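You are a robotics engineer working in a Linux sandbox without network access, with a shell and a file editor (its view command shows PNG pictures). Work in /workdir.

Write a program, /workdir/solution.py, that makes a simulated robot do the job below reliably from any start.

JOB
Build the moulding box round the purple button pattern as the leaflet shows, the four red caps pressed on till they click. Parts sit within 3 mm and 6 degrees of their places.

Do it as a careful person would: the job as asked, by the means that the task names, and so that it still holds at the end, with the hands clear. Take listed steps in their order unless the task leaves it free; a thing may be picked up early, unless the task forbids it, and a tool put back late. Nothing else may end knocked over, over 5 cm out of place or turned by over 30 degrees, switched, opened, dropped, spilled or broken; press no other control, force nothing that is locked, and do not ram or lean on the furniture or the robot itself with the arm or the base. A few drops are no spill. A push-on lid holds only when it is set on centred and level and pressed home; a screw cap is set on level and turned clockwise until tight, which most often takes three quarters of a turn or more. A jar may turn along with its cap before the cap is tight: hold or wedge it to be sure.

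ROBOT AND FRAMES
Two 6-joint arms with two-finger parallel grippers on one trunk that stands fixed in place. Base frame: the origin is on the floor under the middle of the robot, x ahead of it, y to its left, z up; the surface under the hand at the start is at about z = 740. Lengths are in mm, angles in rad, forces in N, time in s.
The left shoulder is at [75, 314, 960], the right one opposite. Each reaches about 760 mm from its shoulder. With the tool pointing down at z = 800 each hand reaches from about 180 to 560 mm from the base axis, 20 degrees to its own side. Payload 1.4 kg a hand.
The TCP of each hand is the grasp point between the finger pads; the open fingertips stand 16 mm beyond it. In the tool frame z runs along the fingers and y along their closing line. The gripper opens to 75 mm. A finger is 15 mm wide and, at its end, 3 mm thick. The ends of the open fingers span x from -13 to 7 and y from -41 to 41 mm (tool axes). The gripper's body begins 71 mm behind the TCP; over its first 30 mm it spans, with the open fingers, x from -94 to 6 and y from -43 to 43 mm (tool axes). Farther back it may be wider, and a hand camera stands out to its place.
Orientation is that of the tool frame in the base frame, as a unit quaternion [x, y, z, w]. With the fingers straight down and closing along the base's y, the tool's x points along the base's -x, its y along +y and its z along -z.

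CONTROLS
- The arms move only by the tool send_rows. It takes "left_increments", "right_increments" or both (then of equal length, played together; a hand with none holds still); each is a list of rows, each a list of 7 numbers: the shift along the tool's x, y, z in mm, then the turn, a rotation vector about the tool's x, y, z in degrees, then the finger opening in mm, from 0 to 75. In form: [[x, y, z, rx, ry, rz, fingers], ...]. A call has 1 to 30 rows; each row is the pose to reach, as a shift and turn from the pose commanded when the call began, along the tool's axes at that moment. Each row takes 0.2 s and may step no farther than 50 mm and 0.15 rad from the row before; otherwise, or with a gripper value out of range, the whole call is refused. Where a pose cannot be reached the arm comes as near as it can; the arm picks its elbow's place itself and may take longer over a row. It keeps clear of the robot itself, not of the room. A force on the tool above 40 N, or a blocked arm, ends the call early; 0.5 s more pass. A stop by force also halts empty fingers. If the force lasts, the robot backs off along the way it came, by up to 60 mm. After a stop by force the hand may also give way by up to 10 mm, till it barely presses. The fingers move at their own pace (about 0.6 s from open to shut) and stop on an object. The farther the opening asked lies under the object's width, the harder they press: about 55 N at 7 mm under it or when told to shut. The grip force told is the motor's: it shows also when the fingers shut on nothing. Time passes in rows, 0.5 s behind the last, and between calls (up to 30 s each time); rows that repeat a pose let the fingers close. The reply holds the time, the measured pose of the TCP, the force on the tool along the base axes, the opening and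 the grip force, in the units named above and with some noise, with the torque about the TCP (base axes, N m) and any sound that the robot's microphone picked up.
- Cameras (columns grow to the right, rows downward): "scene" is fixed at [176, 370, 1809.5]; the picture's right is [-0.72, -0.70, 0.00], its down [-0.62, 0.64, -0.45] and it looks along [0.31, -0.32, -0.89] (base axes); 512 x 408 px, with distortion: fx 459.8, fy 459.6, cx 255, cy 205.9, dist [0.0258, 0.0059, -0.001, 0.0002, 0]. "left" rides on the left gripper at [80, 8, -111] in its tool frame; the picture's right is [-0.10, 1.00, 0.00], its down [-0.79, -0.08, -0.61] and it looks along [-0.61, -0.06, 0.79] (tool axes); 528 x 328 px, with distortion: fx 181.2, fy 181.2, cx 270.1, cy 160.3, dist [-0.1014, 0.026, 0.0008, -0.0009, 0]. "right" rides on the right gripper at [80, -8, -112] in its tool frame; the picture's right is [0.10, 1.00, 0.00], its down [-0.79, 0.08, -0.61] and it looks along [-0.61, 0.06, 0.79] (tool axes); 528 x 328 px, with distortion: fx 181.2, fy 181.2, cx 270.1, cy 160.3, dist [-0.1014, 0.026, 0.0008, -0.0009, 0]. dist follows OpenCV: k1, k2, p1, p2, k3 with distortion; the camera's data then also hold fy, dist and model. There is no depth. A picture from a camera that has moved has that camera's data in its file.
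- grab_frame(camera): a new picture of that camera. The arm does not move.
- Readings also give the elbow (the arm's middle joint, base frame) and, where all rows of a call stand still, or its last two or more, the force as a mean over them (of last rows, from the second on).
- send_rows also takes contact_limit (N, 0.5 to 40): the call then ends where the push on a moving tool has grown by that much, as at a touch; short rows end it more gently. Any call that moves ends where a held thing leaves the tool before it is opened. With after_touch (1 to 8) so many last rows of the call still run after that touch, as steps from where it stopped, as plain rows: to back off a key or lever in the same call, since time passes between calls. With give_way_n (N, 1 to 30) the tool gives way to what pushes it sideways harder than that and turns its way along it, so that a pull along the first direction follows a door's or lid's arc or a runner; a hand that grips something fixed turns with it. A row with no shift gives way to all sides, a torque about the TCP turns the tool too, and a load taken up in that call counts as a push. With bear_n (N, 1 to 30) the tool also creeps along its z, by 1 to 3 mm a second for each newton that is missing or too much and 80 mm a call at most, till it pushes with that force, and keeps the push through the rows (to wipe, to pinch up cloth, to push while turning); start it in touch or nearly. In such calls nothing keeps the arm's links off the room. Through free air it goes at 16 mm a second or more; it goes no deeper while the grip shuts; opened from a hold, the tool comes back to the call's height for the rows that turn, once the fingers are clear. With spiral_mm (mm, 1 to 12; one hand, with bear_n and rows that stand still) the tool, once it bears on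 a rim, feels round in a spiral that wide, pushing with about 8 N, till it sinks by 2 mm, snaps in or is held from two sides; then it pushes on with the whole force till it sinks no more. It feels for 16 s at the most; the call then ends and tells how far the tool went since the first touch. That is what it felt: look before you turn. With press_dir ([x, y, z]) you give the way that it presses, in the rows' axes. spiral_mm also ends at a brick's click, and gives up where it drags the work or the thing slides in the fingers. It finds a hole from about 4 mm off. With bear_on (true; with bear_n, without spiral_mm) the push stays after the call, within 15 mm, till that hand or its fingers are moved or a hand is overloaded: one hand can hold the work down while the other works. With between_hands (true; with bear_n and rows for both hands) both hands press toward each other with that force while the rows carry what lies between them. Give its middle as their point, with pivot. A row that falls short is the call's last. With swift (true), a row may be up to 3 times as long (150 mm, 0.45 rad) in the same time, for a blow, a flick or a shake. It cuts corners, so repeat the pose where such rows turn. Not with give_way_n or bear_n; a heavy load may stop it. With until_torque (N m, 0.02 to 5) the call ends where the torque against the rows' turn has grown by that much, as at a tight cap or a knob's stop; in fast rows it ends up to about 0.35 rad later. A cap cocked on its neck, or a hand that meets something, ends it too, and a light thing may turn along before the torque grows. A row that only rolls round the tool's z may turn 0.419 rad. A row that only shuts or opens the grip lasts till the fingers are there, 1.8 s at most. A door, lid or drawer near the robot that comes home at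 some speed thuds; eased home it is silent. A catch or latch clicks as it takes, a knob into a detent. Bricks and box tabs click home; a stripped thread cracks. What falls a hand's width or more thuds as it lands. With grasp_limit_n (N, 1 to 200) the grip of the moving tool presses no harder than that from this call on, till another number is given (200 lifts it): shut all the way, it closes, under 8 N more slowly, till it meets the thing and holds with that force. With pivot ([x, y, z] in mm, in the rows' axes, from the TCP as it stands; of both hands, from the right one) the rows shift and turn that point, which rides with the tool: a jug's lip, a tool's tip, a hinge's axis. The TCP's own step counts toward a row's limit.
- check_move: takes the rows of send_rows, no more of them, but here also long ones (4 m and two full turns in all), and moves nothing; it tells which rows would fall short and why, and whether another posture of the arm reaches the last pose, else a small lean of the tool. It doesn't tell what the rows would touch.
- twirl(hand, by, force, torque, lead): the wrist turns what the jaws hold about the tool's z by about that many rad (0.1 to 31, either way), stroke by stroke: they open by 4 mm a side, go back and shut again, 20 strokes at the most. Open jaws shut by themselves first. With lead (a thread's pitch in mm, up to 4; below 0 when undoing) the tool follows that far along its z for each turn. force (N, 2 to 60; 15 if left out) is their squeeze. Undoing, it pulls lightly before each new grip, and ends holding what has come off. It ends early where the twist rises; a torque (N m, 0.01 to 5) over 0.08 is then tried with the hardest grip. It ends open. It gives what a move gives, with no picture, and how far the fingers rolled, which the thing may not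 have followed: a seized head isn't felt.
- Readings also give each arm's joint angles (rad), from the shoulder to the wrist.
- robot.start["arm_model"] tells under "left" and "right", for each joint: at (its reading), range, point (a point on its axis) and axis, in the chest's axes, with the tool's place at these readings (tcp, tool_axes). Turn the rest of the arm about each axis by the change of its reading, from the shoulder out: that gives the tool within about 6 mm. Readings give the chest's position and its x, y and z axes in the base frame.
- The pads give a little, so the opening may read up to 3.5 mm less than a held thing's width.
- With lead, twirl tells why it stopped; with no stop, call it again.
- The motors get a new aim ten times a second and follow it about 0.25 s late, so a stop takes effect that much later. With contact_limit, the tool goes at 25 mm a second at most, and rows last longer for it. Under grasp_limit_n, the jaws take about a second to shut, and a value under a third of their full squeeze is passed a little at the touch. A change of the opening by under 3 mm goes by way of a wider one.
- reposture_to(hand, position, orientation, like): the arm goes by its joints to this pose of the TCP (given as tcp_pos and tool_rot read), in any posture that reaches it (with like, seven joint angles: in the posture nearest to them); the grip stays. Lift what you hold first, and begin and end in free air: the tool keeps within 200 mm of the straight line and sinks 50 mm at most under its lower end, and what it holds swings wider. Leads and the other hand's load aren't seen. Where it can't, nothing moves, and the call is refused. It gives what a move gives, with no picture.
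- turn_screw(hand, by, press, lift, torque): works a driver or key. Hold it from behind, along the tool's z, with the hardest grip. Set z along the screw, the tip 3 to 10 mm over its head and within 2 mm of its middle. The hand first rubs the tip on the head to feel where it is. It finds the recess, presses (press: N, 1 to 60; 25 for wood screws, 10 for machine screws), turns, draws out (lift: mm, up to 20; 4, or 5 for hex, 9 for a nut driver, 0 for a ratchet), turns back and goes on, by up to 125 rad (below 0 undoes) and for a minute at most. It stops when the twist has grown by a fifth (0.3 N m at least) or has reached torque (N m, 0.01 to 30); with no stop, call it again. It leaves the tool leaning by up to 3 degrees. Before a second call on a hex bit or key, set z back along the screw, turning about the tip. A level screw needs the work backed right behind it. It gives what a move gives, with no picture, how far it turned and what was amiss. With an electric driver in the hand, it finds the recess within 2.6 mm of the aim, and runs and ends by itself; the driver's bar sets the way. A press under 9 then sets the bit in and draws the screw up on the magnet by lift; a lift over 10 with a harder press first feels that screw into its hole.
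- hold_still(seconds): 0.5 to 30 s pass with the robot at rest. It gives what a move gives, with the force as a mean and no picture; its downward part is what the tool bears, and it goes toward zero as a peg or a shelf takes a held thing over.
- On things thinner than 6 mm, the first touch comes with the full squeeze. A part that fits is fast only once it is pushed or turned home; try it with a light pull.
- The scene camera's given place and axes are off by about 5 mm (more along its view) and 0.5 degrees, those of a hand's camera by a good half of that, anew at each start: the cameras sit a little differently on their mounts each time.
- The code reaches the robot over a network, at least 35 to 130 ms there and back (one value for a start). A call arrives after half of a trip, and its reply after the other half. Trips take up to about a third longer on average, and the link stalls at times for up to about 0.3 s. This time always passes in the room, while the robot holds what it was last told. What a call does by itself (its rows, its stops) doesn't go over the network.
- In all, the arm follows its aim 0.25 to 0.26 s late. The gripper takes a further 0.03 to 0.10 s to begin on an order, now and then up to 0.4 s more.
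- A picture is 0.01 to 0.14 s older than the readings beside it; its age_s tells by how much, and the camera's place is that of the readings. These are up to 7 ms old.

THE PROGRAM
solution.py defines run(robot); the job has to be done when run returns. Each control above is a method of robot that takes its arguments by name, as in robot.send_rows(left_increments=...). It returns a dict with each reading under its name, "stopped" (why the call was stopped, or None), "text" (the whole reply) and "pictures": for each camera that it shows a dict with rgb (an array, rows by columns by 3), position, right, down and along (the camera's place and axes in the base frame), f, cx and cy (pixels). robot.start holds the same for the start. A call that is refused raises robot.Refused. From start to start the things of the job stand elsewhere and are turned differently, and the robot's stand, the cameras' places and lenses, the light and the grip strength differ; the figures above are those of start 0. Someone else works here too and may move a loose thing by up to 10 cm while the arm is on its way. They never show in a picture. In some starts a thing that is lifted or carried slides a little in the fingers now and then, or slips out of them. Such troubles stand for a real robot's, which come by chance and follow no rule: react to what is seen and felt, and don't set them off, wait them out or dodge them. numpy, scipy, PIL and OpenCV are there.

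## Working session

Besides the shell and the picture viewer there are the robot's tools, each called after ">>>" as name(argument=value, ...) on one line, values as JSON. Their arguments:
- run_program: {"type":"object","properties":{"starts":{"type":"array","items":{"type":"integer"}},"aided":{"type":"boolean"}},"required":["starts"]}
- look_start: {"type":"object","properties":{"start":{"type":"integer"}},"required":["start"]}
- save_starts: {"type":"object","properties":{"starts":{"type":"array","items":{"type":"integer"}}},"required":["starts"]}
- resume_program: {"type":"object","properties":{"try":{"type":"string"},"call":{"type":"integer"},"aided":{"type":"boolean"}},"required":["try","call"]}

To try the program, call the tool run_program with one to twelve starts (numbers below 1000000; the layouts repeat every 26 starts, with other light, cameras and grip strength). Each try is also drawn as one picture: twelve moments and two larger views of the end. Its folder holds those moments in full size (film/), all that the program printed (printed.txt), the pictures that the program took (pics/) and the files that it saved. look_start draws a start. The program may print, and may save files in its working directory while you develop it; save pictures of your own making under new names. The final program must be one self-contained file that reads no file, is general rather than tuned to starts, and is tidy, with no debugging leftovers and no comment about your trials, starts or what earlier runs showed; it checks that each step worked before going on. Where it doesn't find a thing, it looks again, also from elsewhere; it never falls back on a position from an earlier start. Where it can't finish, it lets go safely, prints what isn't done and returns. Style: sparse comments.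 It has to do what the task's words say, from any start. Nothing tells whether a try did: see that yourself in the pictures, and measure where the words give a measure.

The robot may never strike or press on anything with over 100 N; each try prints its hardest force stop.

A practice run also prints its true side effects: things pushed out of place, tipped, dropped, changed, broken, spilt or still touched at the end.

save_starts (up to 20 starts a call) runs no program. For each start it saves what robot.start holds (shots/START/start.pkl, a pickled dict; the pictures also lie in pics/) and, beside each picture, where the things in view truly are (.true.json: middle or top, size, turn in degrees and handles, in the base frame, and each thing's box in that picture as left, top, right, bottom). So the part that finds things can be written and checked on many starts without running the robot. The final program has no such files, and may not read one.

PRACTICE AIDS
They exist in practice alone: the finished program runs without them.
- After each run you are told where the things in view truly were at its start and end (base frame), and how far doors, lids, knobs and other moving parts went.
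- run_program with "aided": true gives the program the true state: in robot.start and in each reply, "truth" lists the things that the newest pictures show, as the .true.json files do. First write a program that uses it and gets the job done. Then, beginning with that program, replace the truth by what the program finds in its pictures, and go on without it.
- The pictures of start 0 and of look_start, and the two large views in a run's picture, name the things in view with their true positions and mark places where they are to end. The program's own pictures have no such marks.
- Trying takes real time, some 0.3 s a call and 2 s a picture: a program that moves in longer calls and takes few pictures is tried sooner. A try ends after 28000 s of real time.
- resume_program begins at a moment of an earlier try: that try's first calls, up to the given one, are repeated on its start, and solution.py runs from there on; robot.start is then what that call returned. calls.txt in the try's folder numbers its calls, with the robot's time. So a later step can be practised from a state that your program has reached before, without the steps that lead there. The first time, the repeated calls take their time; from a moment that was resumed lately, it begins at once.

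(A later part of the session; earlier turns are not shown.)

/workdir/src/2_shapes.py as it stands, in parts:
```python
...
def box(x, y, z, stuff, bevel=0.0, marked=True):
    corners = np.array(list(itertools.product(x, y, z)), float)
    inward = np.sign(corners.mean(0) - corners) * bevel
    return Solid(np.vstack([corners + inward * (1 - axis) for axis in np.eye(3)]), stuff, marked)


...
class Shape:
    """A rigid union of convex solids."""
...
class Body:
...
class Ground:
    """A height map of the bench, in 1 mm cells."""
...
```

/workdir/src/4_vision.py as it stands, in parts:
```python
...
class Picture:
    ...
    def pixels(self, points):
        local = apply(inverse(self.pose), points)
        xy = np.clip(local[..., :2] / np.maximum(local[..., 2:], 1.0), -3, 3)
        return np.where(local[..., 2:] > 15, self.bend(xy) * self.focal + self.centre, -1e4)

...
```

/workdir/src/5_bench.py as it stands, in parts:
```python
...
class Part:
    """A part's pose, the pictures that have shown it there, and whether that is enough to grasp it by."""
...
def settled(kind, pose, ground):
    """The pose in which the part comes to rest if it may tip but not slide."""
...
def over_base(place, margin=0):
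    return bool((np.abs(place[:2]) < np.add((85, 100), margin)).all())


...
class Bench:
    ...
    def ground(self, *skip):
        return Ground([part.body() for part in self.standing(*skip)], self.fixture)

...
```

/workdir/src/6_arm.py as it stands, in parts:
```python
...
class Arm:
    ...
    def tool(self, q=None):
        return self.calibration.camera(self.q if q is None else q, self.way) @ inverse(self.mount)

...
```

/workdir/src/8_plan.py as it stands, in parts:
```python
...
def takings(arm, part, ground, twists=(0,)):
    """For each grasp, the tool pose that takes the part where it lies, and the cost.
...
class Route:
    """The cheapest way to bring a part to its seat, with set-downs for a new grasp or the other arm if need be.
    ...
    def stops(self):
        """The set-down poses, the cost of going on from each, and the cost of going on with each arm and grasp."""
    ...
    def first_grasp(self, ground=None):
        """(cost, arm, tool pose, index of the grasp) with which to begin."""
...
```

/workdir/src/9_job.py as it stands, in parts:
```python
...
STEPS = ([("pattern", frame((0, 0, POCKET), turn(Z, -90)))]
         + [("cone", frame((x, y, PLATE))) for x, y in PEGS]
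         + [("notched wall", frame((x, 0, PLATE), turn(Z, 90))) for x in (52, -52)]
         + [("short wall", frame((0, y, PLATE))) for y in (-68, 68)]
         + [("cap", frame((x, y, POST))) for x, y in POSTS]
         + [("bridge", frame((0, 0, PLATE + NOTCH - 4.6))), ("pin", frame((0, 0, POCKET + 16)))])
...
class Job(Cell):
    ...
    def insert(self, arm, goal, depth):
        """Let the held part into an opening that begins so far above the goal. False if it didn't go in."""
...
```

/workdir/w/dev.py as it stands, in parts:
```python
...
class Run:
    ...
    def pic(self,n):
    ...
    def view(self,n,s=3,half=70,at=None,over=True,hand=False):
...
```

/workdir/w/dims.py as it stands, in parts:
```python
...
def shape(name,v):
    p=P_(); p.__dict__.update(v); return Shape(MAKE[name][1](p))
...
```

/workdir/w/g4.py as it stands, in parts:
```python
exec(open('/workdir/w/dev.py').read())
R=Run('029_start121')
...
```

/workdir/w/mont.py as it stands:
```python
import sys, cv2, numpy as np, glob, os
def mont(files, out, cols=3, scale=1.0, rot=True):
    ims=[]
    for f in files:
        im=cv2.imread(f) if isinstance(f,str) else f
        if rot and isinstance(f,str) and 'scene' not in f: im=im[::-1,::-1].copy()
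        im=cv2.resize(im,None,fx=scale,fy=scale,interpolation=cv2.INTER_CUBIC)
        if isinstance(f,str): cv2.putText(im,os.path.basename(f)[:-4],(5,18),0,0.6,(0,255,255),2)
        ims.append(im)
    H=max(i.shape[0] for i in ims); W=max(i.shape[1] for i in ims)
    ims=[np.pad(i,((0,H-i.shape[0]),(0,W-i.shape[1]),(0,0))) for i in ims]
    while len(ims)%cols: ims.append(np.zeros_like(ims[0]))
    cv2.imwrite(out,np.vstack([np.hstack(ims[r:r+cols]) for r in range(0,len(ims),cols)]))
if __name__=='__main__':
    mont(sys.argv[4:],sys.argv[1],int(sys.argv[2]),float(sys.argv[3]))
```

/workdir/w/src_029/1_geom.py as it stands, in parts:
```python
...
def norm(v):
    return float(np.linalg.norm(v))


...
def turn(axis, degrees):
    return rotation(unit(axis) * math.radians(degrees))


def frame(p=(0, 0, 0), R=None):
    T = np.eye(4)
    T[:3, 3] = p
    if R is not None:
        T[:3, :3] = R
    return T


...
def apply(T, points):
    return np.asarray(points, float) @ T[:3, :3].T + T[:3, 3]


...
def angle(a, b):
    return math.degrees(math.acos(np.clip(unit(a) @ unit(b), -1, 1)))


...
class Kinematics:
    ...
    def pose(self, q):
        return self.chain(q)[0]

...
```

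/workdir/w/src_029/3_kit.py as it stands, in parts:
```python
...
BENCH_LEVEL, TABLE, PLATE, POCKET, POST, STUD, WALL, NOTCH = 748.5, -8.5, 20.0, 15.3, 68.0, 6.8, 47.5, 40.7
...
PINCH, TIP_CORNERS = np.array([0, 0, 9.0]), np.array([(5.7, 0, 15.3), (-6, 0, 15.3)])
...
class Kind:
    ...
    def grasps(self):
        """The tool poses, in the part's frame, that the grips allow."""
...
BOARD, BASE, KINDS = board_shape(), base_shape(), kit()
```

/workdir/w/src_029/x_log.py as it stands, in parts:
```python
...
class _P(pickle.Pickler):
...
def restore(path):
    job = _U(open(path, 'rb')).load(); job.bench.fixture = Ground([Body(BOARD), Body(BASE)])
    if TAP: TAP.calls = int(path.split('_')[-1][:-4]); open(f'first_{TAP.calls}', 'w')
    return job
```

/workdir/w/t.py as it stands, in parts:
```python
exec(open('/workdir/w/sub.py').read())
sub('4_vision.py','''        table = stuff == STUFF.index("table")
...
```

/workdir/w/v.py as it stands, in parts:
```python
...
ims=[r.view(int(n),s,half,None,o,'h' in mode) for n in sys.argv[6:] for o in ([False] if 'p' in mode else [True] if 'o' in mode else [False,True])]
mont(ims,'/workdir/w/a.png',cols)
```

>>> run_program(starts=[0,3,4,8,11,12,15,20], aided=true)

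```text
start 0: the program ran to its end; ended at 1273 s after 701 calls; force stops 0; side effects: none; picture: runs/030_start0/film.png
truly, at the start (base frame, mm): purple button pattern middle [369.0, 282.0, 758.0], turned 179.0 degrees; green locating cone middle [517.0, 275.0, 759.0], turned -149.0 degrees; notched mould wall middle [545.0, 275.0, 773.0], turned -90.0 degrees; short mould wall middle [425.0, 275.0, 773.0], turned -90.0 degrees; green locating cone middle [322.0, 135.0, 759.0], turned -106.0 degrees; notched mould wall middle [605.0, 275.0, 773.0], turned -90.0 degrees; short mould wall middle [485.0, 275.0, 773.0], turned -90.0 degrees; grey sprue bridge middle [370.0, -242.0, 759.0], turned -23.0 degrees; yellow sprue pin middle [521.0, -179.0, 784.0], turned -17.0 degrees; red post cap middle [569.0, -320.0, 756.0], turned -137.0 degrees; red post cap middle [323.0, 30.0, 756.0], turned -59.0 degrees; red post cap middle [605.0, -122.0, 756.0], turned -31.0 degrees; red post cap middle [351.0, -27.0, 756.0], turned -139.0 degrees; slotted mould base middle [515.0, 30.0, 786.0], turned -90.0 degrees; mould work board middle [580.0, 30.0, 757.0], turned -90.0 degrees
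truly, at the end (base frame, mm): purple button pattern middle [515.0, 31.0, 773.0], turned -90.0 degrees; green locating cone middle [515.0, -23.0, 779.0], turned 145.0 degrees; notched mould wall middle [463.0, 30.0, 793.0], turned 90.0 degrees; short mould wall middle [515.0, -37.0, 793.0], turned -180.0 degrees; green locating cone middle [515.0, 84.0, 779.0], turned 122.0 degrees; notched mould wall middle [567.0, 31.0, 793.0], turned -90.0 degrees; short mould wall middle [514.0, 99.0, 793.0], turned 0.0 degrees; grey sprue bridge middle [370.0, -242.0, 759.0], turned -23.0 degrees; yellow sprue pin middle [521.0, -179.0, 784.0], turned -17.0 degrees; red post cap middle [567.0, -37.0, 824.0], turned -92.0 degrees; red post cap middle [537.0, 84.0, 783.0], turned -157.0 degrees; red post cap middle [488.0, 65.0, 787.0], turned -5.0 degrees; red post cap middle [567.0, 99.0, 824.0], turned 174.0 degrees
Stopped: the cap would not go into its place
Not done: cap, cap, bridge, pin
cpu 218 calls 701

start 3: the program ran to its end; ended at 1079 s after 685 calls; force stops 0; side effects: none; picture: runs/030_start3/film.png
truly, at the start (base frame, mm): purple button pattern middle [328.0, -49.0, 758.0], turned -3.0 degrees; green locating cone middle [381.0, 55.0, 759.0], turned 152.0 degrees; notched mould wall middle [545.0, 175.0, 773.0], turned -90.0 degrees; short mould wall middle [425.0, 175.0, 773.0], turned -90.0 degrees; green locating cone middle [606.0, -194.0, 759.0], turned 150.0 degrees; notched mould wall middle [605.0, 175.0, 773.0], turned -90.0 degrees; short mould wall middle [485.0, 175.0, 773.0], turned -90.0 degrees; grey sprue bridge middle [383.0, -427.0, 759.0], turned -114.0 degrees; yellow sprue pin middle [556.0, -327.0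, 784.0], turned 97.0 degrees; red post cap middle [472.0, -216.0, 756.0], turned 95.0 degrees; red post cap middle [387.0, -206.0, 756.0], turned -86.0 degrees; red post cap middle [486.0, -285.0, 756.0], turned 104.0 degrees; red post cap middle [621.0, -320.0, 756.0], turned 98.0 degrees; slotted mould base middle [515.0, -70.0, 786.0], turned -90.0 degrees; mould work board middle [580.0, -70.0, 757.0], turned -90.0 degrees
truly, at the end (base frame, mm): purple button pattern middle [514.0, -69.0, 773.0], turned -90.0 degrees; green locating cone middle [515.0, -15.0, 779.0], turned 101.0 degrees; notched mould wall middle [567.0, -70.0, 793.0], turned -90.0 degrees; short mould wall middle [515.0, -137.0, 793.0], turned -180.0 degrees; green locating cone middle [514.0, -122.0, 779.0], turned -126.0 degrees; notched mould wall middle [462.0, -69.0, 793.0], turned -90.0 degrees; short mould wall middle [515.0, -1.0, 793.0], turned 0.0 degrees; grey sprue bridge middle [516.0, -69.0, 824.0], turned 88.0 degrees; yellow sprue pin middle [556.0, -327.0, 784.0], turned 97.0 degrees; red post cap middle [567.0, -137.0, 824.0], turned 85.0 degrees; red post cap middle [463.0, -1.0, 824.0], turned -99.0 degrees; red post cap middle [567.0, -1.0, 824.0], turned 42.0 degrees; red post cap middle [463.0, -137.0, 824.0], turned 120.0 degrees
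Stopped: the bridge would not go into its place
Not done: bridge, pin
cpu 133 calls 685

start 4: the program ran to its end; ended at 1133 s after 683 calls; force stops 0; side effects: none; picture: runs/030_start4/film.png
truly, at the start (base frame, mm): purple button pattern middle [415.0, -20.0, 758.0], turned -90.0 degrees; green locating cone middle [691.0, 267.0, 759.0], turned -113.0 degrees; notched mould wall middle [595.0, 225.0, 773.0], turned -90.0 degrees; short mould wall middle [475.0, 225.0, 773.0], turned -90.0 degrees; green locating cone middle [423.0, -285.0, 759.0], turned -65.0 degrees; notched mould wall middle [655.0, 225.0, 773.0], turned -90.0 degrees; short mould wall middle [535.0, 225.0, 773.0], turned -90.0 degrees; grey sprue bridge middle [570.0, -308.0, 759.0], turned 111.0 degrees; yellow sprue pin middle [349.0, -53.0, 775.0], turned 152.0 degrees; red post cap middle [706.0, -289.0, 756.0], turned 170.0 degrees; red post cap middle [677.0, -369.0, 756.0], turned -56.0 degrees; red post cap middle [404.0, -198.0, 756.0], turned 138.0 degrees; red post cap middle [427.0, -143.0, 756.0], turned 140.0 degrees; slotted mould base middle [565.0, -20.0, 786.0], turned -90.0 degrees; mould work board middle [630.0, -20.0, 757.0], turned -90.0 degrees
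truly, at the end (base frame, mm): purple button pattern middle [565.0, -20.0, 773.0], turned -90.0 degrees; green locating cone middle [565.0, -74.0, 779.0], turned -120.0 degrees; notched mould wall middle [619.0, 266.0, 760.0], turned -89.0 degrees; short mould wall middle [475.0, 225.0, 773.0], turned -90.0 degrees; green locating cone middle [564.0, 33.0, 779.0], turned -19.0 degrees; notched mould wall middle [674.0, 1.0, 756.0], turned -90.0 degrees; short mould wall middle [535.0, 225.0, 773.0], turned -90.0 degrees; grey sprue bridge middle [570.0, -308.0, 759.0], turned 111.0 degrees; yellow sprue pin middle [349.0, -53.0, 775.0], turned 152.0 degrees; red post cap middle [706.0, -289.0, 756.0], turned 170.0 degrees; red post cap middle [677.0, -369.0, 756.0], turned -56.0 degrees; red post cap middle [404.0, -198.0, 756.0], turned 138.0 degrees; red post cap middle [427.0, -143.0, 756.0], turned 140.0 degrees
Stopped: the notched wall would not go into its place
Not done: notched wall, notched wall, short wall, short wall, cap, cap, cap, cap, bridge, pin
cpu 130 calls 683

start 8: the program ran to its end; ended at 1260 s after 785 calls; force stops 0; side effects: none; picture: runs/030_start8/film.png
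truly, at the start (base frame, mm): purple button pattern middle [413.0, 187.0, 758.0], turned -105.0 degrees; green locating cone middle [406.0, 280.0, 759.0], turned -119.0 degrees; notched mould wall middle [595.0, 375.0, 773.0], turned -90.0 degrees; short mould wall middle [475.0, 375.0, 773.0], turned -90.0 degrees; green locating cone middle [520.0, -231.0, 759.0], turned -63.0 degrees; notched mould wall middle [655.0, 375.0, 773.0], turned -90.0 degrees; short mould wall middle [535.0, 375.0, 773.0], turned -90.0 degrees; grey sprue bridge middle [611.0, -205.0, 756.0], turned 165.0 degrees; yellow sprue pin middle [483.0, -153.0, 784.0], turned 63.0 degrees; red post cap middle [440.0, -34.0, 756.0], turned -153.0 degrees; red post cap middle [452.0, -100.0, 756.0], turned 94.0 degrees; red post cap middle [526.0, -102.0, 756.0], turned 149.0 degrees; red post cap middle [649.0, -16.0, 756.0], turned -99.0 degrees; slotted mould base middle [565.0, 130.0, 786.0], turned -90.0 degrees; mould work board middle [630.0, 130.0, 757.0], turned -90.0 degrees
truly, at the end (base frame, mm): purple button pattern middle [565.0, 131.0, 773.0], turned -89.0 degrees; green locating cone middle [566.0, 77.0, 779.0], turned 60.0 degrees; notched mould wall middle [617.0, 131.0, 793.0], turned -90.0 degrees; short mould wall middle [509.0, 364.0, 759.0], turned -90.0 degrees; green locating cone middle [565.0, 184.0, 779.0], turned -115.0 degrees; notched mould wall middle [513.0, 131.0, 793.0], turned -90.0 degrees; short mould wall middle [566.0, 63.0, 793.0], turned -180.0 degrees; grey sprue bridge middle [611.0, -205.0, 756.0], turned 165.0 degrees; yellow sprue pin middle [483.0, -153.0, 784.0], turned 63.0 degrees; red post cap middle [440.0, -34.0, 756.0], turned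 -153.0 degrees; red post cap middle [452.0, -100.0, 756.0], turned 94.0 degrees; red post cap middle [526.0, -102.0, 756.0], turned 149.0 degrees; red post cap middle [649.0, -16.0, 756.0], turned -99.0 degrees
Stopped: the short wall would not go into its place
Not done: short wall, cap, cap, cap, cap, bridge, pin
cpu 134 calls 785

start 11: the program ran to its end; ended at 1214 s after 808 calls; force stops 0; side effects: none; picture: runs/030_start11/film.png
truly, at the start (base frame, mm): purple button pattern middle [315.0, -20.0, 758.0], turned -90.0 degrees; green locating cone middle [253.0, -147.0, 750.0], turned -173.0 degrees; notched mould wall middle [495.0, 225.0, 773.0], turned -90.0 degrees; short mould wall middle [375.0, 225.0, 773.0], turned -90.0 degrees; green locating cone middle [456.0, -215.0, 759.0], turned -134.0 degrees; notched mould wall middle [555.0, 225.0, 773.0], turned -90.0 degrees; short mould wall middle [435.0, 225.0, 773.0], turned -90.0 degrees; grey sprue bridge middle [498.0, -339.0, 757.0], turned 6.0 degrees; yellow sprue pin middle [344.0, -384.0, 784.0], turned -14.0 degrees; red post cap middle [563.0, -188.0, 756.0], turned -64.0 degrees; red post cap middle [390.0, -369.0, 756.0], turned -171.0 degrees; red post cap middle [298.0, -158.0, 756.0], turned -75.0 degrees; red post cap middle [569.0, -329.0, 756.0], turned 80.0 degrees; slotted mould base middle [465.0, -20.0, 786.0], turned -90.0 degrees; mould work board middle [530.0, -20.0, 757.0], turned -90.0 degrees; mould leaflet middle [694.0, -20.0, 882.0], turned -90.0 degrees
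truly, at the end (base frame, mm): purple button pattern middle [465.0, -20.0, 773.0], turned -90.0 degrees; green locating cone middle [464.0, -74.0, 779.0], turned 44.0 degrees; notched mould wall middle [516.0, -20.0, 793.0], turned -90.0 degrees; short mould wall middle [465.0, 49.0, 793.0], turned -180.0 degrees; green locating cone middle [464.0, 33.0, 779.0], turned -152.0 degrees; notched mould wall middle [413.0, -19.0, 793.0], turned 90.0 degrees; short mould wall middle [465.0, -88.0, 793.0], turned 0.0 degrees; grey sprue bridge middle [498.0, -340.0, 757.0], turned 6.0 degrees; yellow sprue pin middle [344.0, -384.0, 784.0], turned -14.0 degrees; red post cap middle [374.0, -195.0, 756.0], turned 84.0 degrees; red post cap middle [516.0, -88.0, 824.0], turned 111.0 degrees; red post cap middle [516.0, 48.0, 824.0], turned -4.0 degrees; red post cap middle [412.0, 48.0, 824.0], turned 122.0 degrees
Stopped: the cap would not go into its place
Not done: cap, bridge, pin
cpu 162 calls 807

start 12: the program ran to its end; ended at 497 s after 230 calls; force stops 0; side effects: none; picture: runs/030_start12/film.png
truly, at the start (base frame, mm): purple button pattern middle [407.0, 87.0, 758.0], turned 61.0 degrees; green locating cone middle [453.0, -59.0, 759.0], turned -56.0 degrees; notched mould wall middle [595.0, 325.0, 773.0], turned -90.0 degrees; short mould wall middle [475.0, 325.0, 773.0], turned -90.0 degrees; green locating cone middle [480.0, -187.0, 759.0], turned -169.0 degrees; notched mould wall middle [655.0, 325.0, 773.0], turned -90.0 degrees; short mould wall middle [535.0, 325.0, 773.0], turned -90.0 degrees; grey sprue bridge middle [696.0, -244.0, 757.0], turned 7.0 degrees; yellow sprue pin middle [374.0, -144.0,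 757.0], turned -75.0 degrees; red post cap middle [376.0, -59.0, 756.0], turned -70.0 degrees; red post cap middle [582.0, -324.0, 747.0], turned -51.0 degrees; red post cap middle [663.0, -74.0, 756.0], turned -104.0 degrees; red post cap middle [556.0, -226.0, 756.0], turned 72.0 degrees
truly, at the end (base frame, mm): purple button pattern middle [565.0, 80.0, 773.0], turned -90.0 degrees; green locating cone middle [533.0, 148.0, 777.0], turned -4.0 degrees; notched mould wall middle [595.0, 325.0, 773.0], turned -90.0 degrees; short mould wall middle [475.0, 325.0, 773.0], turned -90.0 degrees; green locating cone middle [565.0, 134.0, 779.0], turned -53.0 degrees; notched mould wall middle [655.0, 325.0, 773.0], turned -90.0 degrees; short mould wall middle [535.0, 325.0, 773.0], turned -90.0 degrees; grey sprue bridge middle [696.0, -244.0, 757.0], turned 7.0 degrees; yellow sprue pin middle [374.0, -144.0, 757.0], turned -75.0 degrees; red post cap middle [376.0, -59.0, 756.0], turned -70.0 degrees; red post cap middle [582.0, -324.0, 747.0], turned -51.0 degrees; red post cap middle [663.0, -74.0, 756.0], turned -104.0 degrees; red post cap middle [556.0, -226.0, 756.0], turned 71.0 degrees
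Stopped: the cone would not go into its place
Not done: cone, notched wall, notched wall, short wall, short wall, cap, cap, cap, cap, bridge, pin
cpu 132 calls 230

start 15: the program ran to its end; ended at 1128 s after 736 calls; force stops 0; side effects: none; picture: runs/030_start15/film.png
truly, at the start (base frame, mm): purple button pattern middle [286.0, 188.0, 758.0], turned -63.0 degrees; green locating cone middle [313.0, 39.0, 759.0], turned 147.0 degrees; notched mould wall middle [495.0, 275.0, 773.0], turned -90.0 degrees; short mould wall middle [375.0, 275.0, 773.0], turned -90.0 degrees; green locating cone middle [407.0, 165.0, 759.0], turned -157.0 degrees; notched mould wall middle [555.0, 275.0, 773.0], turned -90.0 degrees; short mould wall middle [435.0, 275.0, 773.0], turned -90.0 degrees; grey sprue bridge middle [295.0, -83.0, 759.0], turned 155.0 degrees; yellow sprue pin middle [520.0, -291.0, 784.0], turned -97.0 degrees; red post cap middle [413.0, -116.0, 756.0], turned -172.0 degrees; red post cap middle [468.0, -286.0, 756.0], turned 177.0 degrees; red post cap middle [441.0, -234.0, 756.0], turned 18.0 degrees; red post cap middle [481.0, -346.0, 753.0], turned -22.0 degrees; slotted mould base middle [465.0, 30.0, 786.0], turned -90.0 degrees; mould work board middle [530.0, 30.0, 757.0], turned -90.0 degrees
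truly, at the end (base frame, mm): purple button pattern middle [465.0, 30.0, 773.0], turned -90.0 degrees; green locating cone middle [465.0, -24.0, 779.0], turned -75.0 degrees; notched mould wall middle [517.0, 29.0, 793.0], turned -90.0 degrees; short mould wall middle [466.0, 98.0, 793.0], turned 180.0 degrees; notched mould wall middle [413.0, 30.0, 793.0], turned 90.0 degrees; short mould wall middle [466.0, -38.0, 793.0], turned 0.0 degrees; grey sprue bridge middle [465.0, 29.0, 816.0], turned -90.0 degrees; yellow sprue pin middle [466.0, 30.0, 818.0], turned -57.0 degrees; red post cap middle [517.0, 98.0, 824.0], turned -135.0 degrees; red post cap middle [413.0, 98.0, 824.0], turned -136.0 degrees; red post cap middle [413.0, -38.0, 824.0], turned -89.0 degrees; red post cap middle [517.0, -38.0, 824.0], turned 69.0 degrees
The moulding box is built.
cpu 94 calls 736

start 20: the program ran to its end; ended at 931 s after 632 calls; force stops 0; side effects: none; picture: runs/030_start20/film.png
truly, at the start (base frame, mm): purple button pattern middle [346.0, 66.0, 758.0], turned -63.0 degrees; green locating cone middle [361.0, 295.0, 759.0], turned 103.0 degrees; notched mould wall middle [545.0, 225.0, 773.0], turned -90.0 degrees; short mould wall middle [425.0, 225.0, 773.0], turned -90.0 degrees; green locating cone middle [618.0, -252.0, 759.0], turned 124.0 degrees; notched mould wall middle [605.0, 225.0, 773.0], turned -90.0 degrees; short mould wall middle [485.0, 225.0, 773.0], turned -90.0 degrees; grey sprue bridge middle [633.0, -331.0, 759.0], turned 117.0 degrees; yellow sprue pin middle [466.0, -387.0, 784.0], turned 1.0 degrees; red post cap middle [591.0, -184.0, 756.0], turned 129.0 degrees; red post cap middle [305.0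, -158.0, 752.0], turned -56.0 degrees; red post cap middle [306.0, -240.0, 752.0], turned 59.0 degrees; red post cap middle [434.0, -153.0, 756.0], turned 10.0 degrees
truly, at the end (base frame, mm): purple button pattern middle [515.0, -20.0, 773.0], turned -90.0 degrees; green locating cone middle [515.0, 35.0, 779.0], turned -57.0 degrees; notched mould wall middle [463.0, -20.0, 793.0], turned -90.0 degrees; short mould wall middle [515.0, -87.0, 793.0], turned 0.0 degrees; green locating cone middle [515.0, -72.0, 779.0], turned -170.0 degrees; notched mould wall middle [567.0, -19.0, 793.0], turned -90.0 degrees; short mould wall middle [515.0, 49.0, 793.0], turned 0.0 degrees; grey sprue bridge middle [513.0, 1.0, 830.0], turned 79.0 degrees; yellow sprue pin middle [466.0, -387.0, 784.0], turned 1.0 degrees; red post cap middle [463.0, 49.0, 824.0], turned 156.0 degrees; red post cap middle [567.0, 49.0, 824.0], turned 64.0 degrees; red post cap middle [463.0, -87.0, 824.0], turned -154.0 degrees; red post cap middle [567.0, -87.0, 824.0], turned -100.0 degrees
Stopped: the bridge would not go into its place
Not done: bridge, pin
cpu 107 calls 632
```

```bash
cd /workdir; cat > w/ts.py <<'E'
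import sys,re,glob,itertools
for f in sorted(glob.glob(f'/workdir/runs/{sys.argv[1]}*/trace.txt')):
    cur=None; s=f.split('start')[1].split('/')[0]
    def flush(n,ok):
        if cur: print(s,cur[0],'OK' if ok else 'FAIL',n-cur[1],' '.join(k+(str(c) if (c:=len(list(g)))>1 else '') for k,g in itertools.groupby(cur[2]))[:110])
    for l in open(f):
        m=re.match(r'\[(\d+) ',l)
        if not m: continue
        n=int(m.group(1))
        if 'DROPPED' in l and not cur: cur=[re.sub(r'\.\d*','',l.strip()),n,[]]
        elif cur and ('=====' in l or 'INSPECT' in l): flush(n,1); cur=None
        elif cur:
            for k,v in (('found','f'),('NO ROUTE','N'),('FETCH','F'),('DELIVER True','D'),('DELIVER False','d'),('HANDOVER','H'),('DROPPED','X'),('UNSEATED','U'),('gone','g'),('PECK','p')):
                if k in l: cur[2].append(v)
    flush(n,0)
E
python3 w/ts.py 030; cat > w/ends.py <<'E'
import sys,glob,cv2
sys.path.insert(0,'/workdir/w'); from mont import mont
ims=[]
for a in sys.argv[2:]:
    f=sorted(glob.glob(f'/workdir/runs/{sys.argv[1]}_start{a}/film/*'))
    f=[x for x in f if x.endswith('png')]; im=cv2.imread(f[11]); print(f[11],im.shape)
    im=cv2.resize(im[90:360,20:330],None,fx=1.3,fy=1.3,interpolation=cv2.INTER_CUBIC); cv2.putText(im,a,(4,16),0,0.6,(0,255,255),2); ims.append(im)
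mont(ims,'/workdir/w/a.png',4)
E
python3 w/ends.py 030 0 3 4 8 11 12 15 20 | tail -1
```

```text
0 [206 305s] DROPPED notched wall [-24  112 154 ] OK 67 f F H D p
0 [367 550s] DROPPED cap [ 22  47 122] OK 34 f F D p
0 [458 678s] DROPPED cap [-21  26 134] FAIL 241 f N17
11 [556 709s] DROPPED cap [-164 -137  142] OK 50 f F D p
11 [699 927s] DROPPED cap [-47 -75 130] FAIL 106 f N16
12 [85 154s] DROPPED cone [ -2  49 129 ] OK 34 f F D p
15 [61 117s] DROPPED pattern [-23  29 131] OK 80 f F2 d F D p
15 [294 469s] DROPPED notched wall [-44  17 153] OK 81 f F d F D p
15 [614 926s] DROPPED bridge [-155  -99  141] OK 50 f F D p
15 [681 1037s] DROPPED pin [  47 -320  178] OK 53 f F D p
20 [165 263s] DROPPED notched wall [ 33 283  83] OK 44 f F D p
20 [464 649s] DROPPED cap [-125  -169  146] OK 42 f F D p
20 [520 734s] DROPPED bridge [  3   -2 168] FAIL 110 f N16
3 [123 197s] DROPPED cone [ -1 -54 100] OK 62 f F d F D p
3 [292 441s] DROPPED short wall [-36 149 164] OK 49 f F D p
3 [452 682s] DROPPED cap [ -14 -119  122] OK 47 f F D p
3 [576 854s] DROPPED bridge [  1 -51 142] FAIL 106 f N16
4 [183 282s] DROPPED cone [-0 52 99] OK 68 f F d F D p
4 [323 484s] DROPPED notched wall [ 84  68 167] OK 134 f F2 f F f F g f D p
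4 [473 706s] DROPPED notched wall [ 28 326 161] FAIL 208 f N17
8 [55 102s] DROPPED pattern [  0   2 116] OK 76 f F2 d F D p
8 [148 239s] DROPPED cone [ -3  60 128] OK 72 f F d F D p
8 [523 770s] DROPPED notched wall [ -9   7 159] OK 90 f F H D p
8 [634 929s] DROPPED short wall [-78 239 156] OK 41 f F D p
/workdir/runs/030_start20/film/11_931s.png (400, 640, 3)
```

View /workdir/w/a.png

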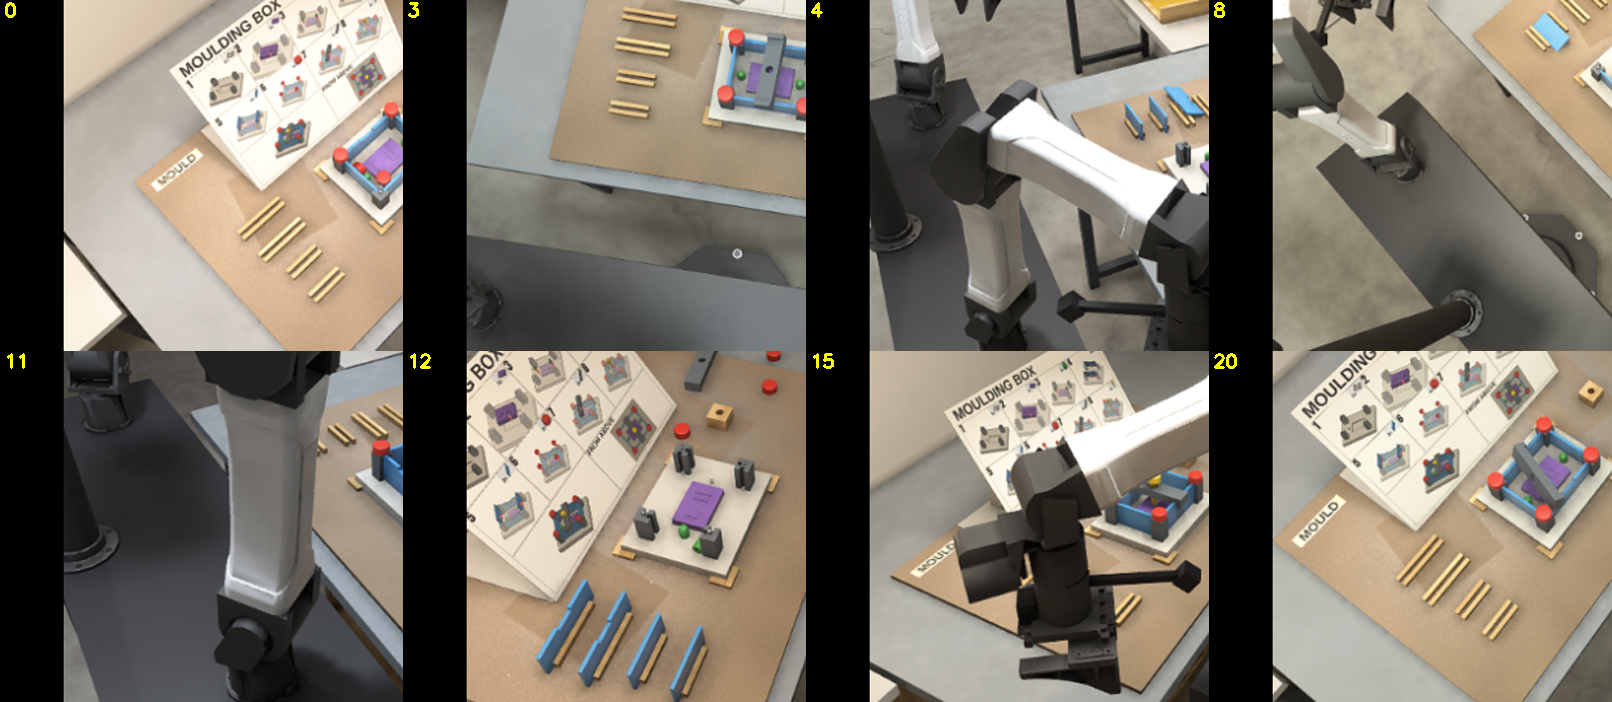

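```bash
cd /workdir; mkdir -p w/cases; cat > w/mk.py <<'E'
exec(open('/workdir/w/dev.py').read())
import shutil
ims=[]
for a in sys.argv[1:]:
    name,kind=a.split(':'); kind=kind.replace('_',' '); R=Run(name); n=max(R.kept)
    st=max(glob.glob(f'/workdir/runs/{name}/state_*'),key=lambda f:int(f.split('_')[-1][:-4]))
    job=restore(st); job.bench.parts=[]
    for nm,T,s in R.kept[n]['parts']:
        p=Part(KINDS[nm],T); p.seat=T if s else None; p.sure=True; job.bench.parts.append(p)
    job.case=kind; fx,job.bench.fixture=job.bench.fixture,None
    _P(open(f'/workdir/w/cases/{name}_0.pkl','wb')).dump(job)
    for p in job.bench.parts:
        if p.kind.name==kind and p.seat is None:
            print(name,kind,p.middle,'up',p.pose[2,:3],'x',p.pose[:3,0])
            ks=sorted(R.kept)[-8:]; k=min(ks,key=lambda k:norm(R.pic(k).pixels(p.middle)-[264,110])+norm(R.kept[k]['pose'][:3,3]-p.middle)/3)
            ims.append(R.view(k,3,60,p.middle) if p.kind.radius<40 else R.view(k,2,90,p.middle))
mont(ims,'/workdir/w/a.png',5)
E
python3 w/mk.py 030_start0:cap 030_start3:bridge 030_start20:bridge 030_start11:cap 030_start12:cone 030_start4:notched_wall 030_start8:short_wall
```

```text
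030_start0 cap [21.88 50.75 33.61] up [-0.13  0.99  0.01] x [ 0.99  0.01 -0.13]
030_start0 cap [-26.76  34.71  36.56] up [-0.01  0.02 -1.  ] x [ 1.   -0.   -0.01]
030_start3 bridge [ 1.93 -0.49 72.43] up [-0.    0.24 -0.97] x [ 1.   -0.03 -0.  ]
030_start20 bridge [-1.52 21.49 81.76] up [0.05 0.95 0.31] x [-0.94  0.34  0.05]
030_start11 cap [ -90.5  -175.71    7.02] up [ 0.  0. -1.] x [ 1. -0.  0.]
030_start12 cone [-31.58  67.63  28.02] up [-0.13  0.99 -0.01] x [ 0.99 -0.06 -0.13]
030_start4 notched wall [107.68  18.74   6.93] up [ 0.06  1.   -0.04] x [-0.    1.    0.06]
030_start4 notched wall [ 53.26 285.41  11.27] up [ 0.    0.94 -0.34] x [-0.03  1.    0.  ]
030_start8 short wall [-54.91 233.7    8.5 ] up [0.01 0.91 0.41] x [-0.02  1.    0.01]
```

View /workdir/w/a.png

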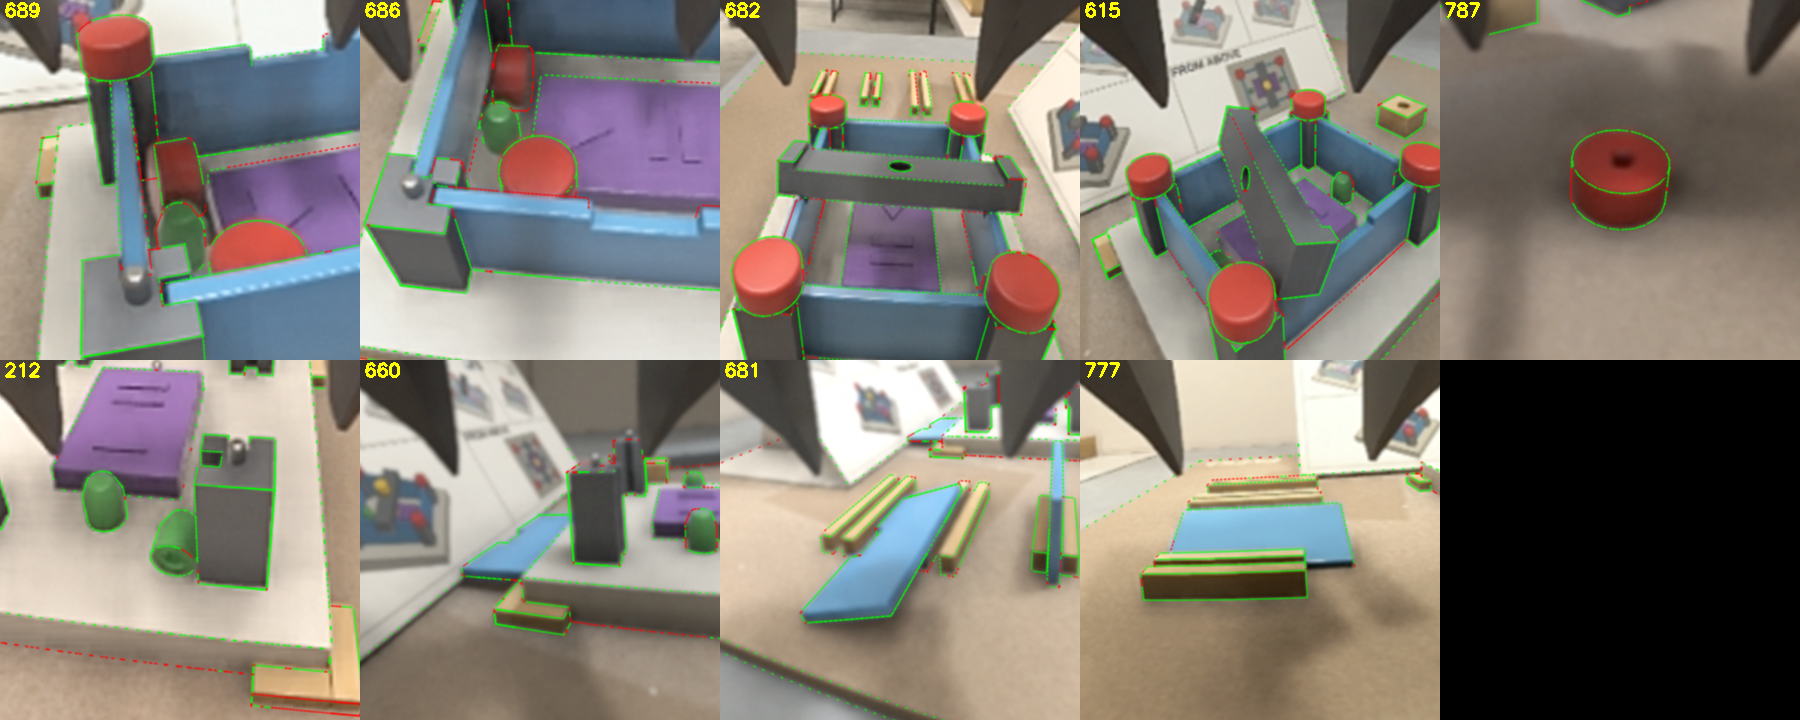

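```bash
cd /workdir; cat > w/p5.py <<'E'
exec(open('/workdir/w/dev.py').read())
for f in sorted(glob.glob('/workdir/w/cases/*%s*.pkl'%(sys.argv[1] if len(sys.argv)>1 else ''))):
    job=restore(f); name=job.case; b=job.bench
    for a in job.arms: a.barred=[]
    k=sum(p.seat is not None for p in b.parts); seat=STEPS[k][1]
    for p in b.parts:
        if p.kind.name==name and p.seat is None:
            t=time.time(); r=Route(job.arms,p,b.ground(p),seat,regrasp=over_base(p.middle))
            tk=np.array([takings(a,p,r.ground)[1] for a in job.arms]); c,arm,tool,g=r.first_grasp()
            print(os.path.basename(f)[:-6],name,'grasps',tk.shape[1],'takings',np.isfinite(tk).sum(),round(tk.min(),1),'onward',np.isfinite(r.stops[2]).sum(),'total',round(c,1),arm.side,'w',p.kind.grasps.widths[g],apply(p.kind.grasps.poses[g],PINCH),'lean',round(angle(tool[:3,2],-Z)),round(time.time()-t,1),'s')
E
python3 w/p5.py; cat > w/t.py <<'E'
exec(open('/workdir/w/dev.py').read())
k=KINDS['cap']; flat = Ground([Body(Shape([box((-99, 99), (-99, 99), (TABLE, 0), "board")]))])
for n in ('cap','cone','pin'):
    k=KINDS[n]; print(n,angle(settled(k, frame(R=turn(Y, -90)) @ frame(-k.middle), flat)[:3, 2], Z))
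job=restore('/workdir/w/cases/030_start11_0.pkl'); b=job.bench; p=[p for p in b.parts if p.kind.name=='cap' and p.seat is None][0]
r=Route(job.arms,p,b.ground(p),STEPS[10][1]); poses,onward,via=r.stops
for up in np.unique(poses[:,2,2].round(2)): print(up,onward[poses[:,2,2].round(2)==up].min())
G=p.kind.grasps.poses; lean=np.degrees(np.arctan2(G[:,0,2],-G[:,2,2]))*G[:,1,1]
tk=np.array([takings(a,p,r.ground)[1] for a in job.arms])
print('take',np.unique(lean[np.isfinite(tk).any(0)].round()));print('direct',np.unique(lean[np.isfinite(r.direct).any(0)].round()));print('via',np.unique(lean[np.isfinite(via).any(0)].round()))
E
python3 w/t.py
```

```text
030_start0 cap grasps 480 takings 0 inf onward 448 total inf left w 28 [0. 0. 3.] lean 90 1.7 s
030_start0 cap grasps 480 takings 0 inf onward 448 total inf left w 28 [0. 0. 3.] lean 1 1.9 s
030_start11 cap grasps 480 takings 42 1.2 onward 486 total inf left w 28 [0. 0. 3.] lean 0 1.9 s
030_start12 cone grasps 720 takings 0 inf onward 592 total inf left w 16 [0. 0. 8.] lean 90 2.6 s
030_start20 bridge grasps 994 takings 0 inf onward 368 total inf left w 30 [-30.   0.  14.] lean 84 0.7 s
030_start3 bridge grasps 994 takings 208 0.7 onward 320 total inf left w 30 [-30.   0.  14.] lean 38 0.9 s
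030_start4 notched wall grasps 1576 takings 0 inf onward 1308 total inf left w 6.0 [-24.   0.  29.] lean 97 1.0 s
030_start4 notched wall grasps 1576 takings 0 inf onward 1308 total inf left w 6.0 [-24.   0.  29.] lean 88 0.5 s
030_start8 short wall grasps 1800 takings 0 inf onward 652 total inf left w 6.0 [-30.   0.  36.] lean 96 1.1 s
cap 90.0
cone 90.0
pin 82.86681706246705
0.0 10.806020912944234
0.97 7.874673847043578
1.0 6.374673847043578
take [-174. -168. -162. -156. -150. -144. -138. -132.  144.  150.  156.  162.  168.  174.  180.]
direct [-78. -72. -66. -60. -54. -48. -42. -36. -30. -24. -18. -12.  -6.  -0.   6.  12.  18.  24.  30.  36.  42.  48.  54.  60.  66.  72.  78.]
via [-126. -120. -114. -108. -102.  -96.  -90.  -84.  -78.  -72.  -66.  -60.  -54.  -48.  -42.  -36.  -30.  -24.  -18.  -12.   -6.   -0.    6.   12.   18.   24.   30.   36.   42.   48.   54.   60.   66.
   72.   78.   84.   90.   96.  102.  108.  114.  120.  126.  132.  138.]
```

```bash
cd /workdir; ls; wc -l src/*; ls w; ls runs | tail -5
```

```text
__pycache__
pics
runs
shots
solution.py
src
start0
w
   203 src/1_geom.py
   173 src/2_shapes.py
   150 src/3_kit.py
   373 src/4_vision.py
   310 src/5_bench.py
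   330 src/6_arm.py
   166 src/7_cell.py
   279 src/8_plan.py
   400 src/9_job.py
    54 src/x_log.py
  2438 total
a.png
a0.png
a1.py
a13.png
a2.py
a3.py
b.png
ba.py
build.sh
c1.py
cases
d1.py
d2.py
d3.py
d4.py
d5.py
dev.py
dims.py
dims2.py
e1.py
e10.py
e11.py
e12.py
e13.py
e14.py
e15.py
e16.py
e17.py
e18.py
e2.py
e3.py
e4.py
e5.py
e6.py
e7.py
e8.py
e9.py
ed.py
ed1.py
ed2.py
ends.py
f1.py
f2.py
f3.py
f4.py
final.sh
fit0.py
fric.py
g1.py
g2.py
g3.py
g4.py
j1.py
keys.pkl
kicks.npy
l1.py
l2.py
lag.pkl
layouts.pkl
located.pkl
m0.png
m1.png
m1.py
m2.png
mk.py
models0.py
mont.py
o1
o1.py
o1.txt
o2
o2.txt
old
p1.py
p2.py
p3.py
p4.py
p5.py
p_a.txt
p_b.txt
par.pkl
pk.py
plot.py
q1.py
r.sh
reach.py
s.sh
sl.py
src_014
src_017
src_019
src_021
src_023
src_029
src_e1
stats.pkl
sub.py
t.py
t1.py
t2.py
t3.py
t4.py
t5.py
t6.py
t7.py
ts.py
v.py
v2.py
v3.py
v4.py
v5.py
030_start15
030_start20
030_start3
030_start4
030_start8
```

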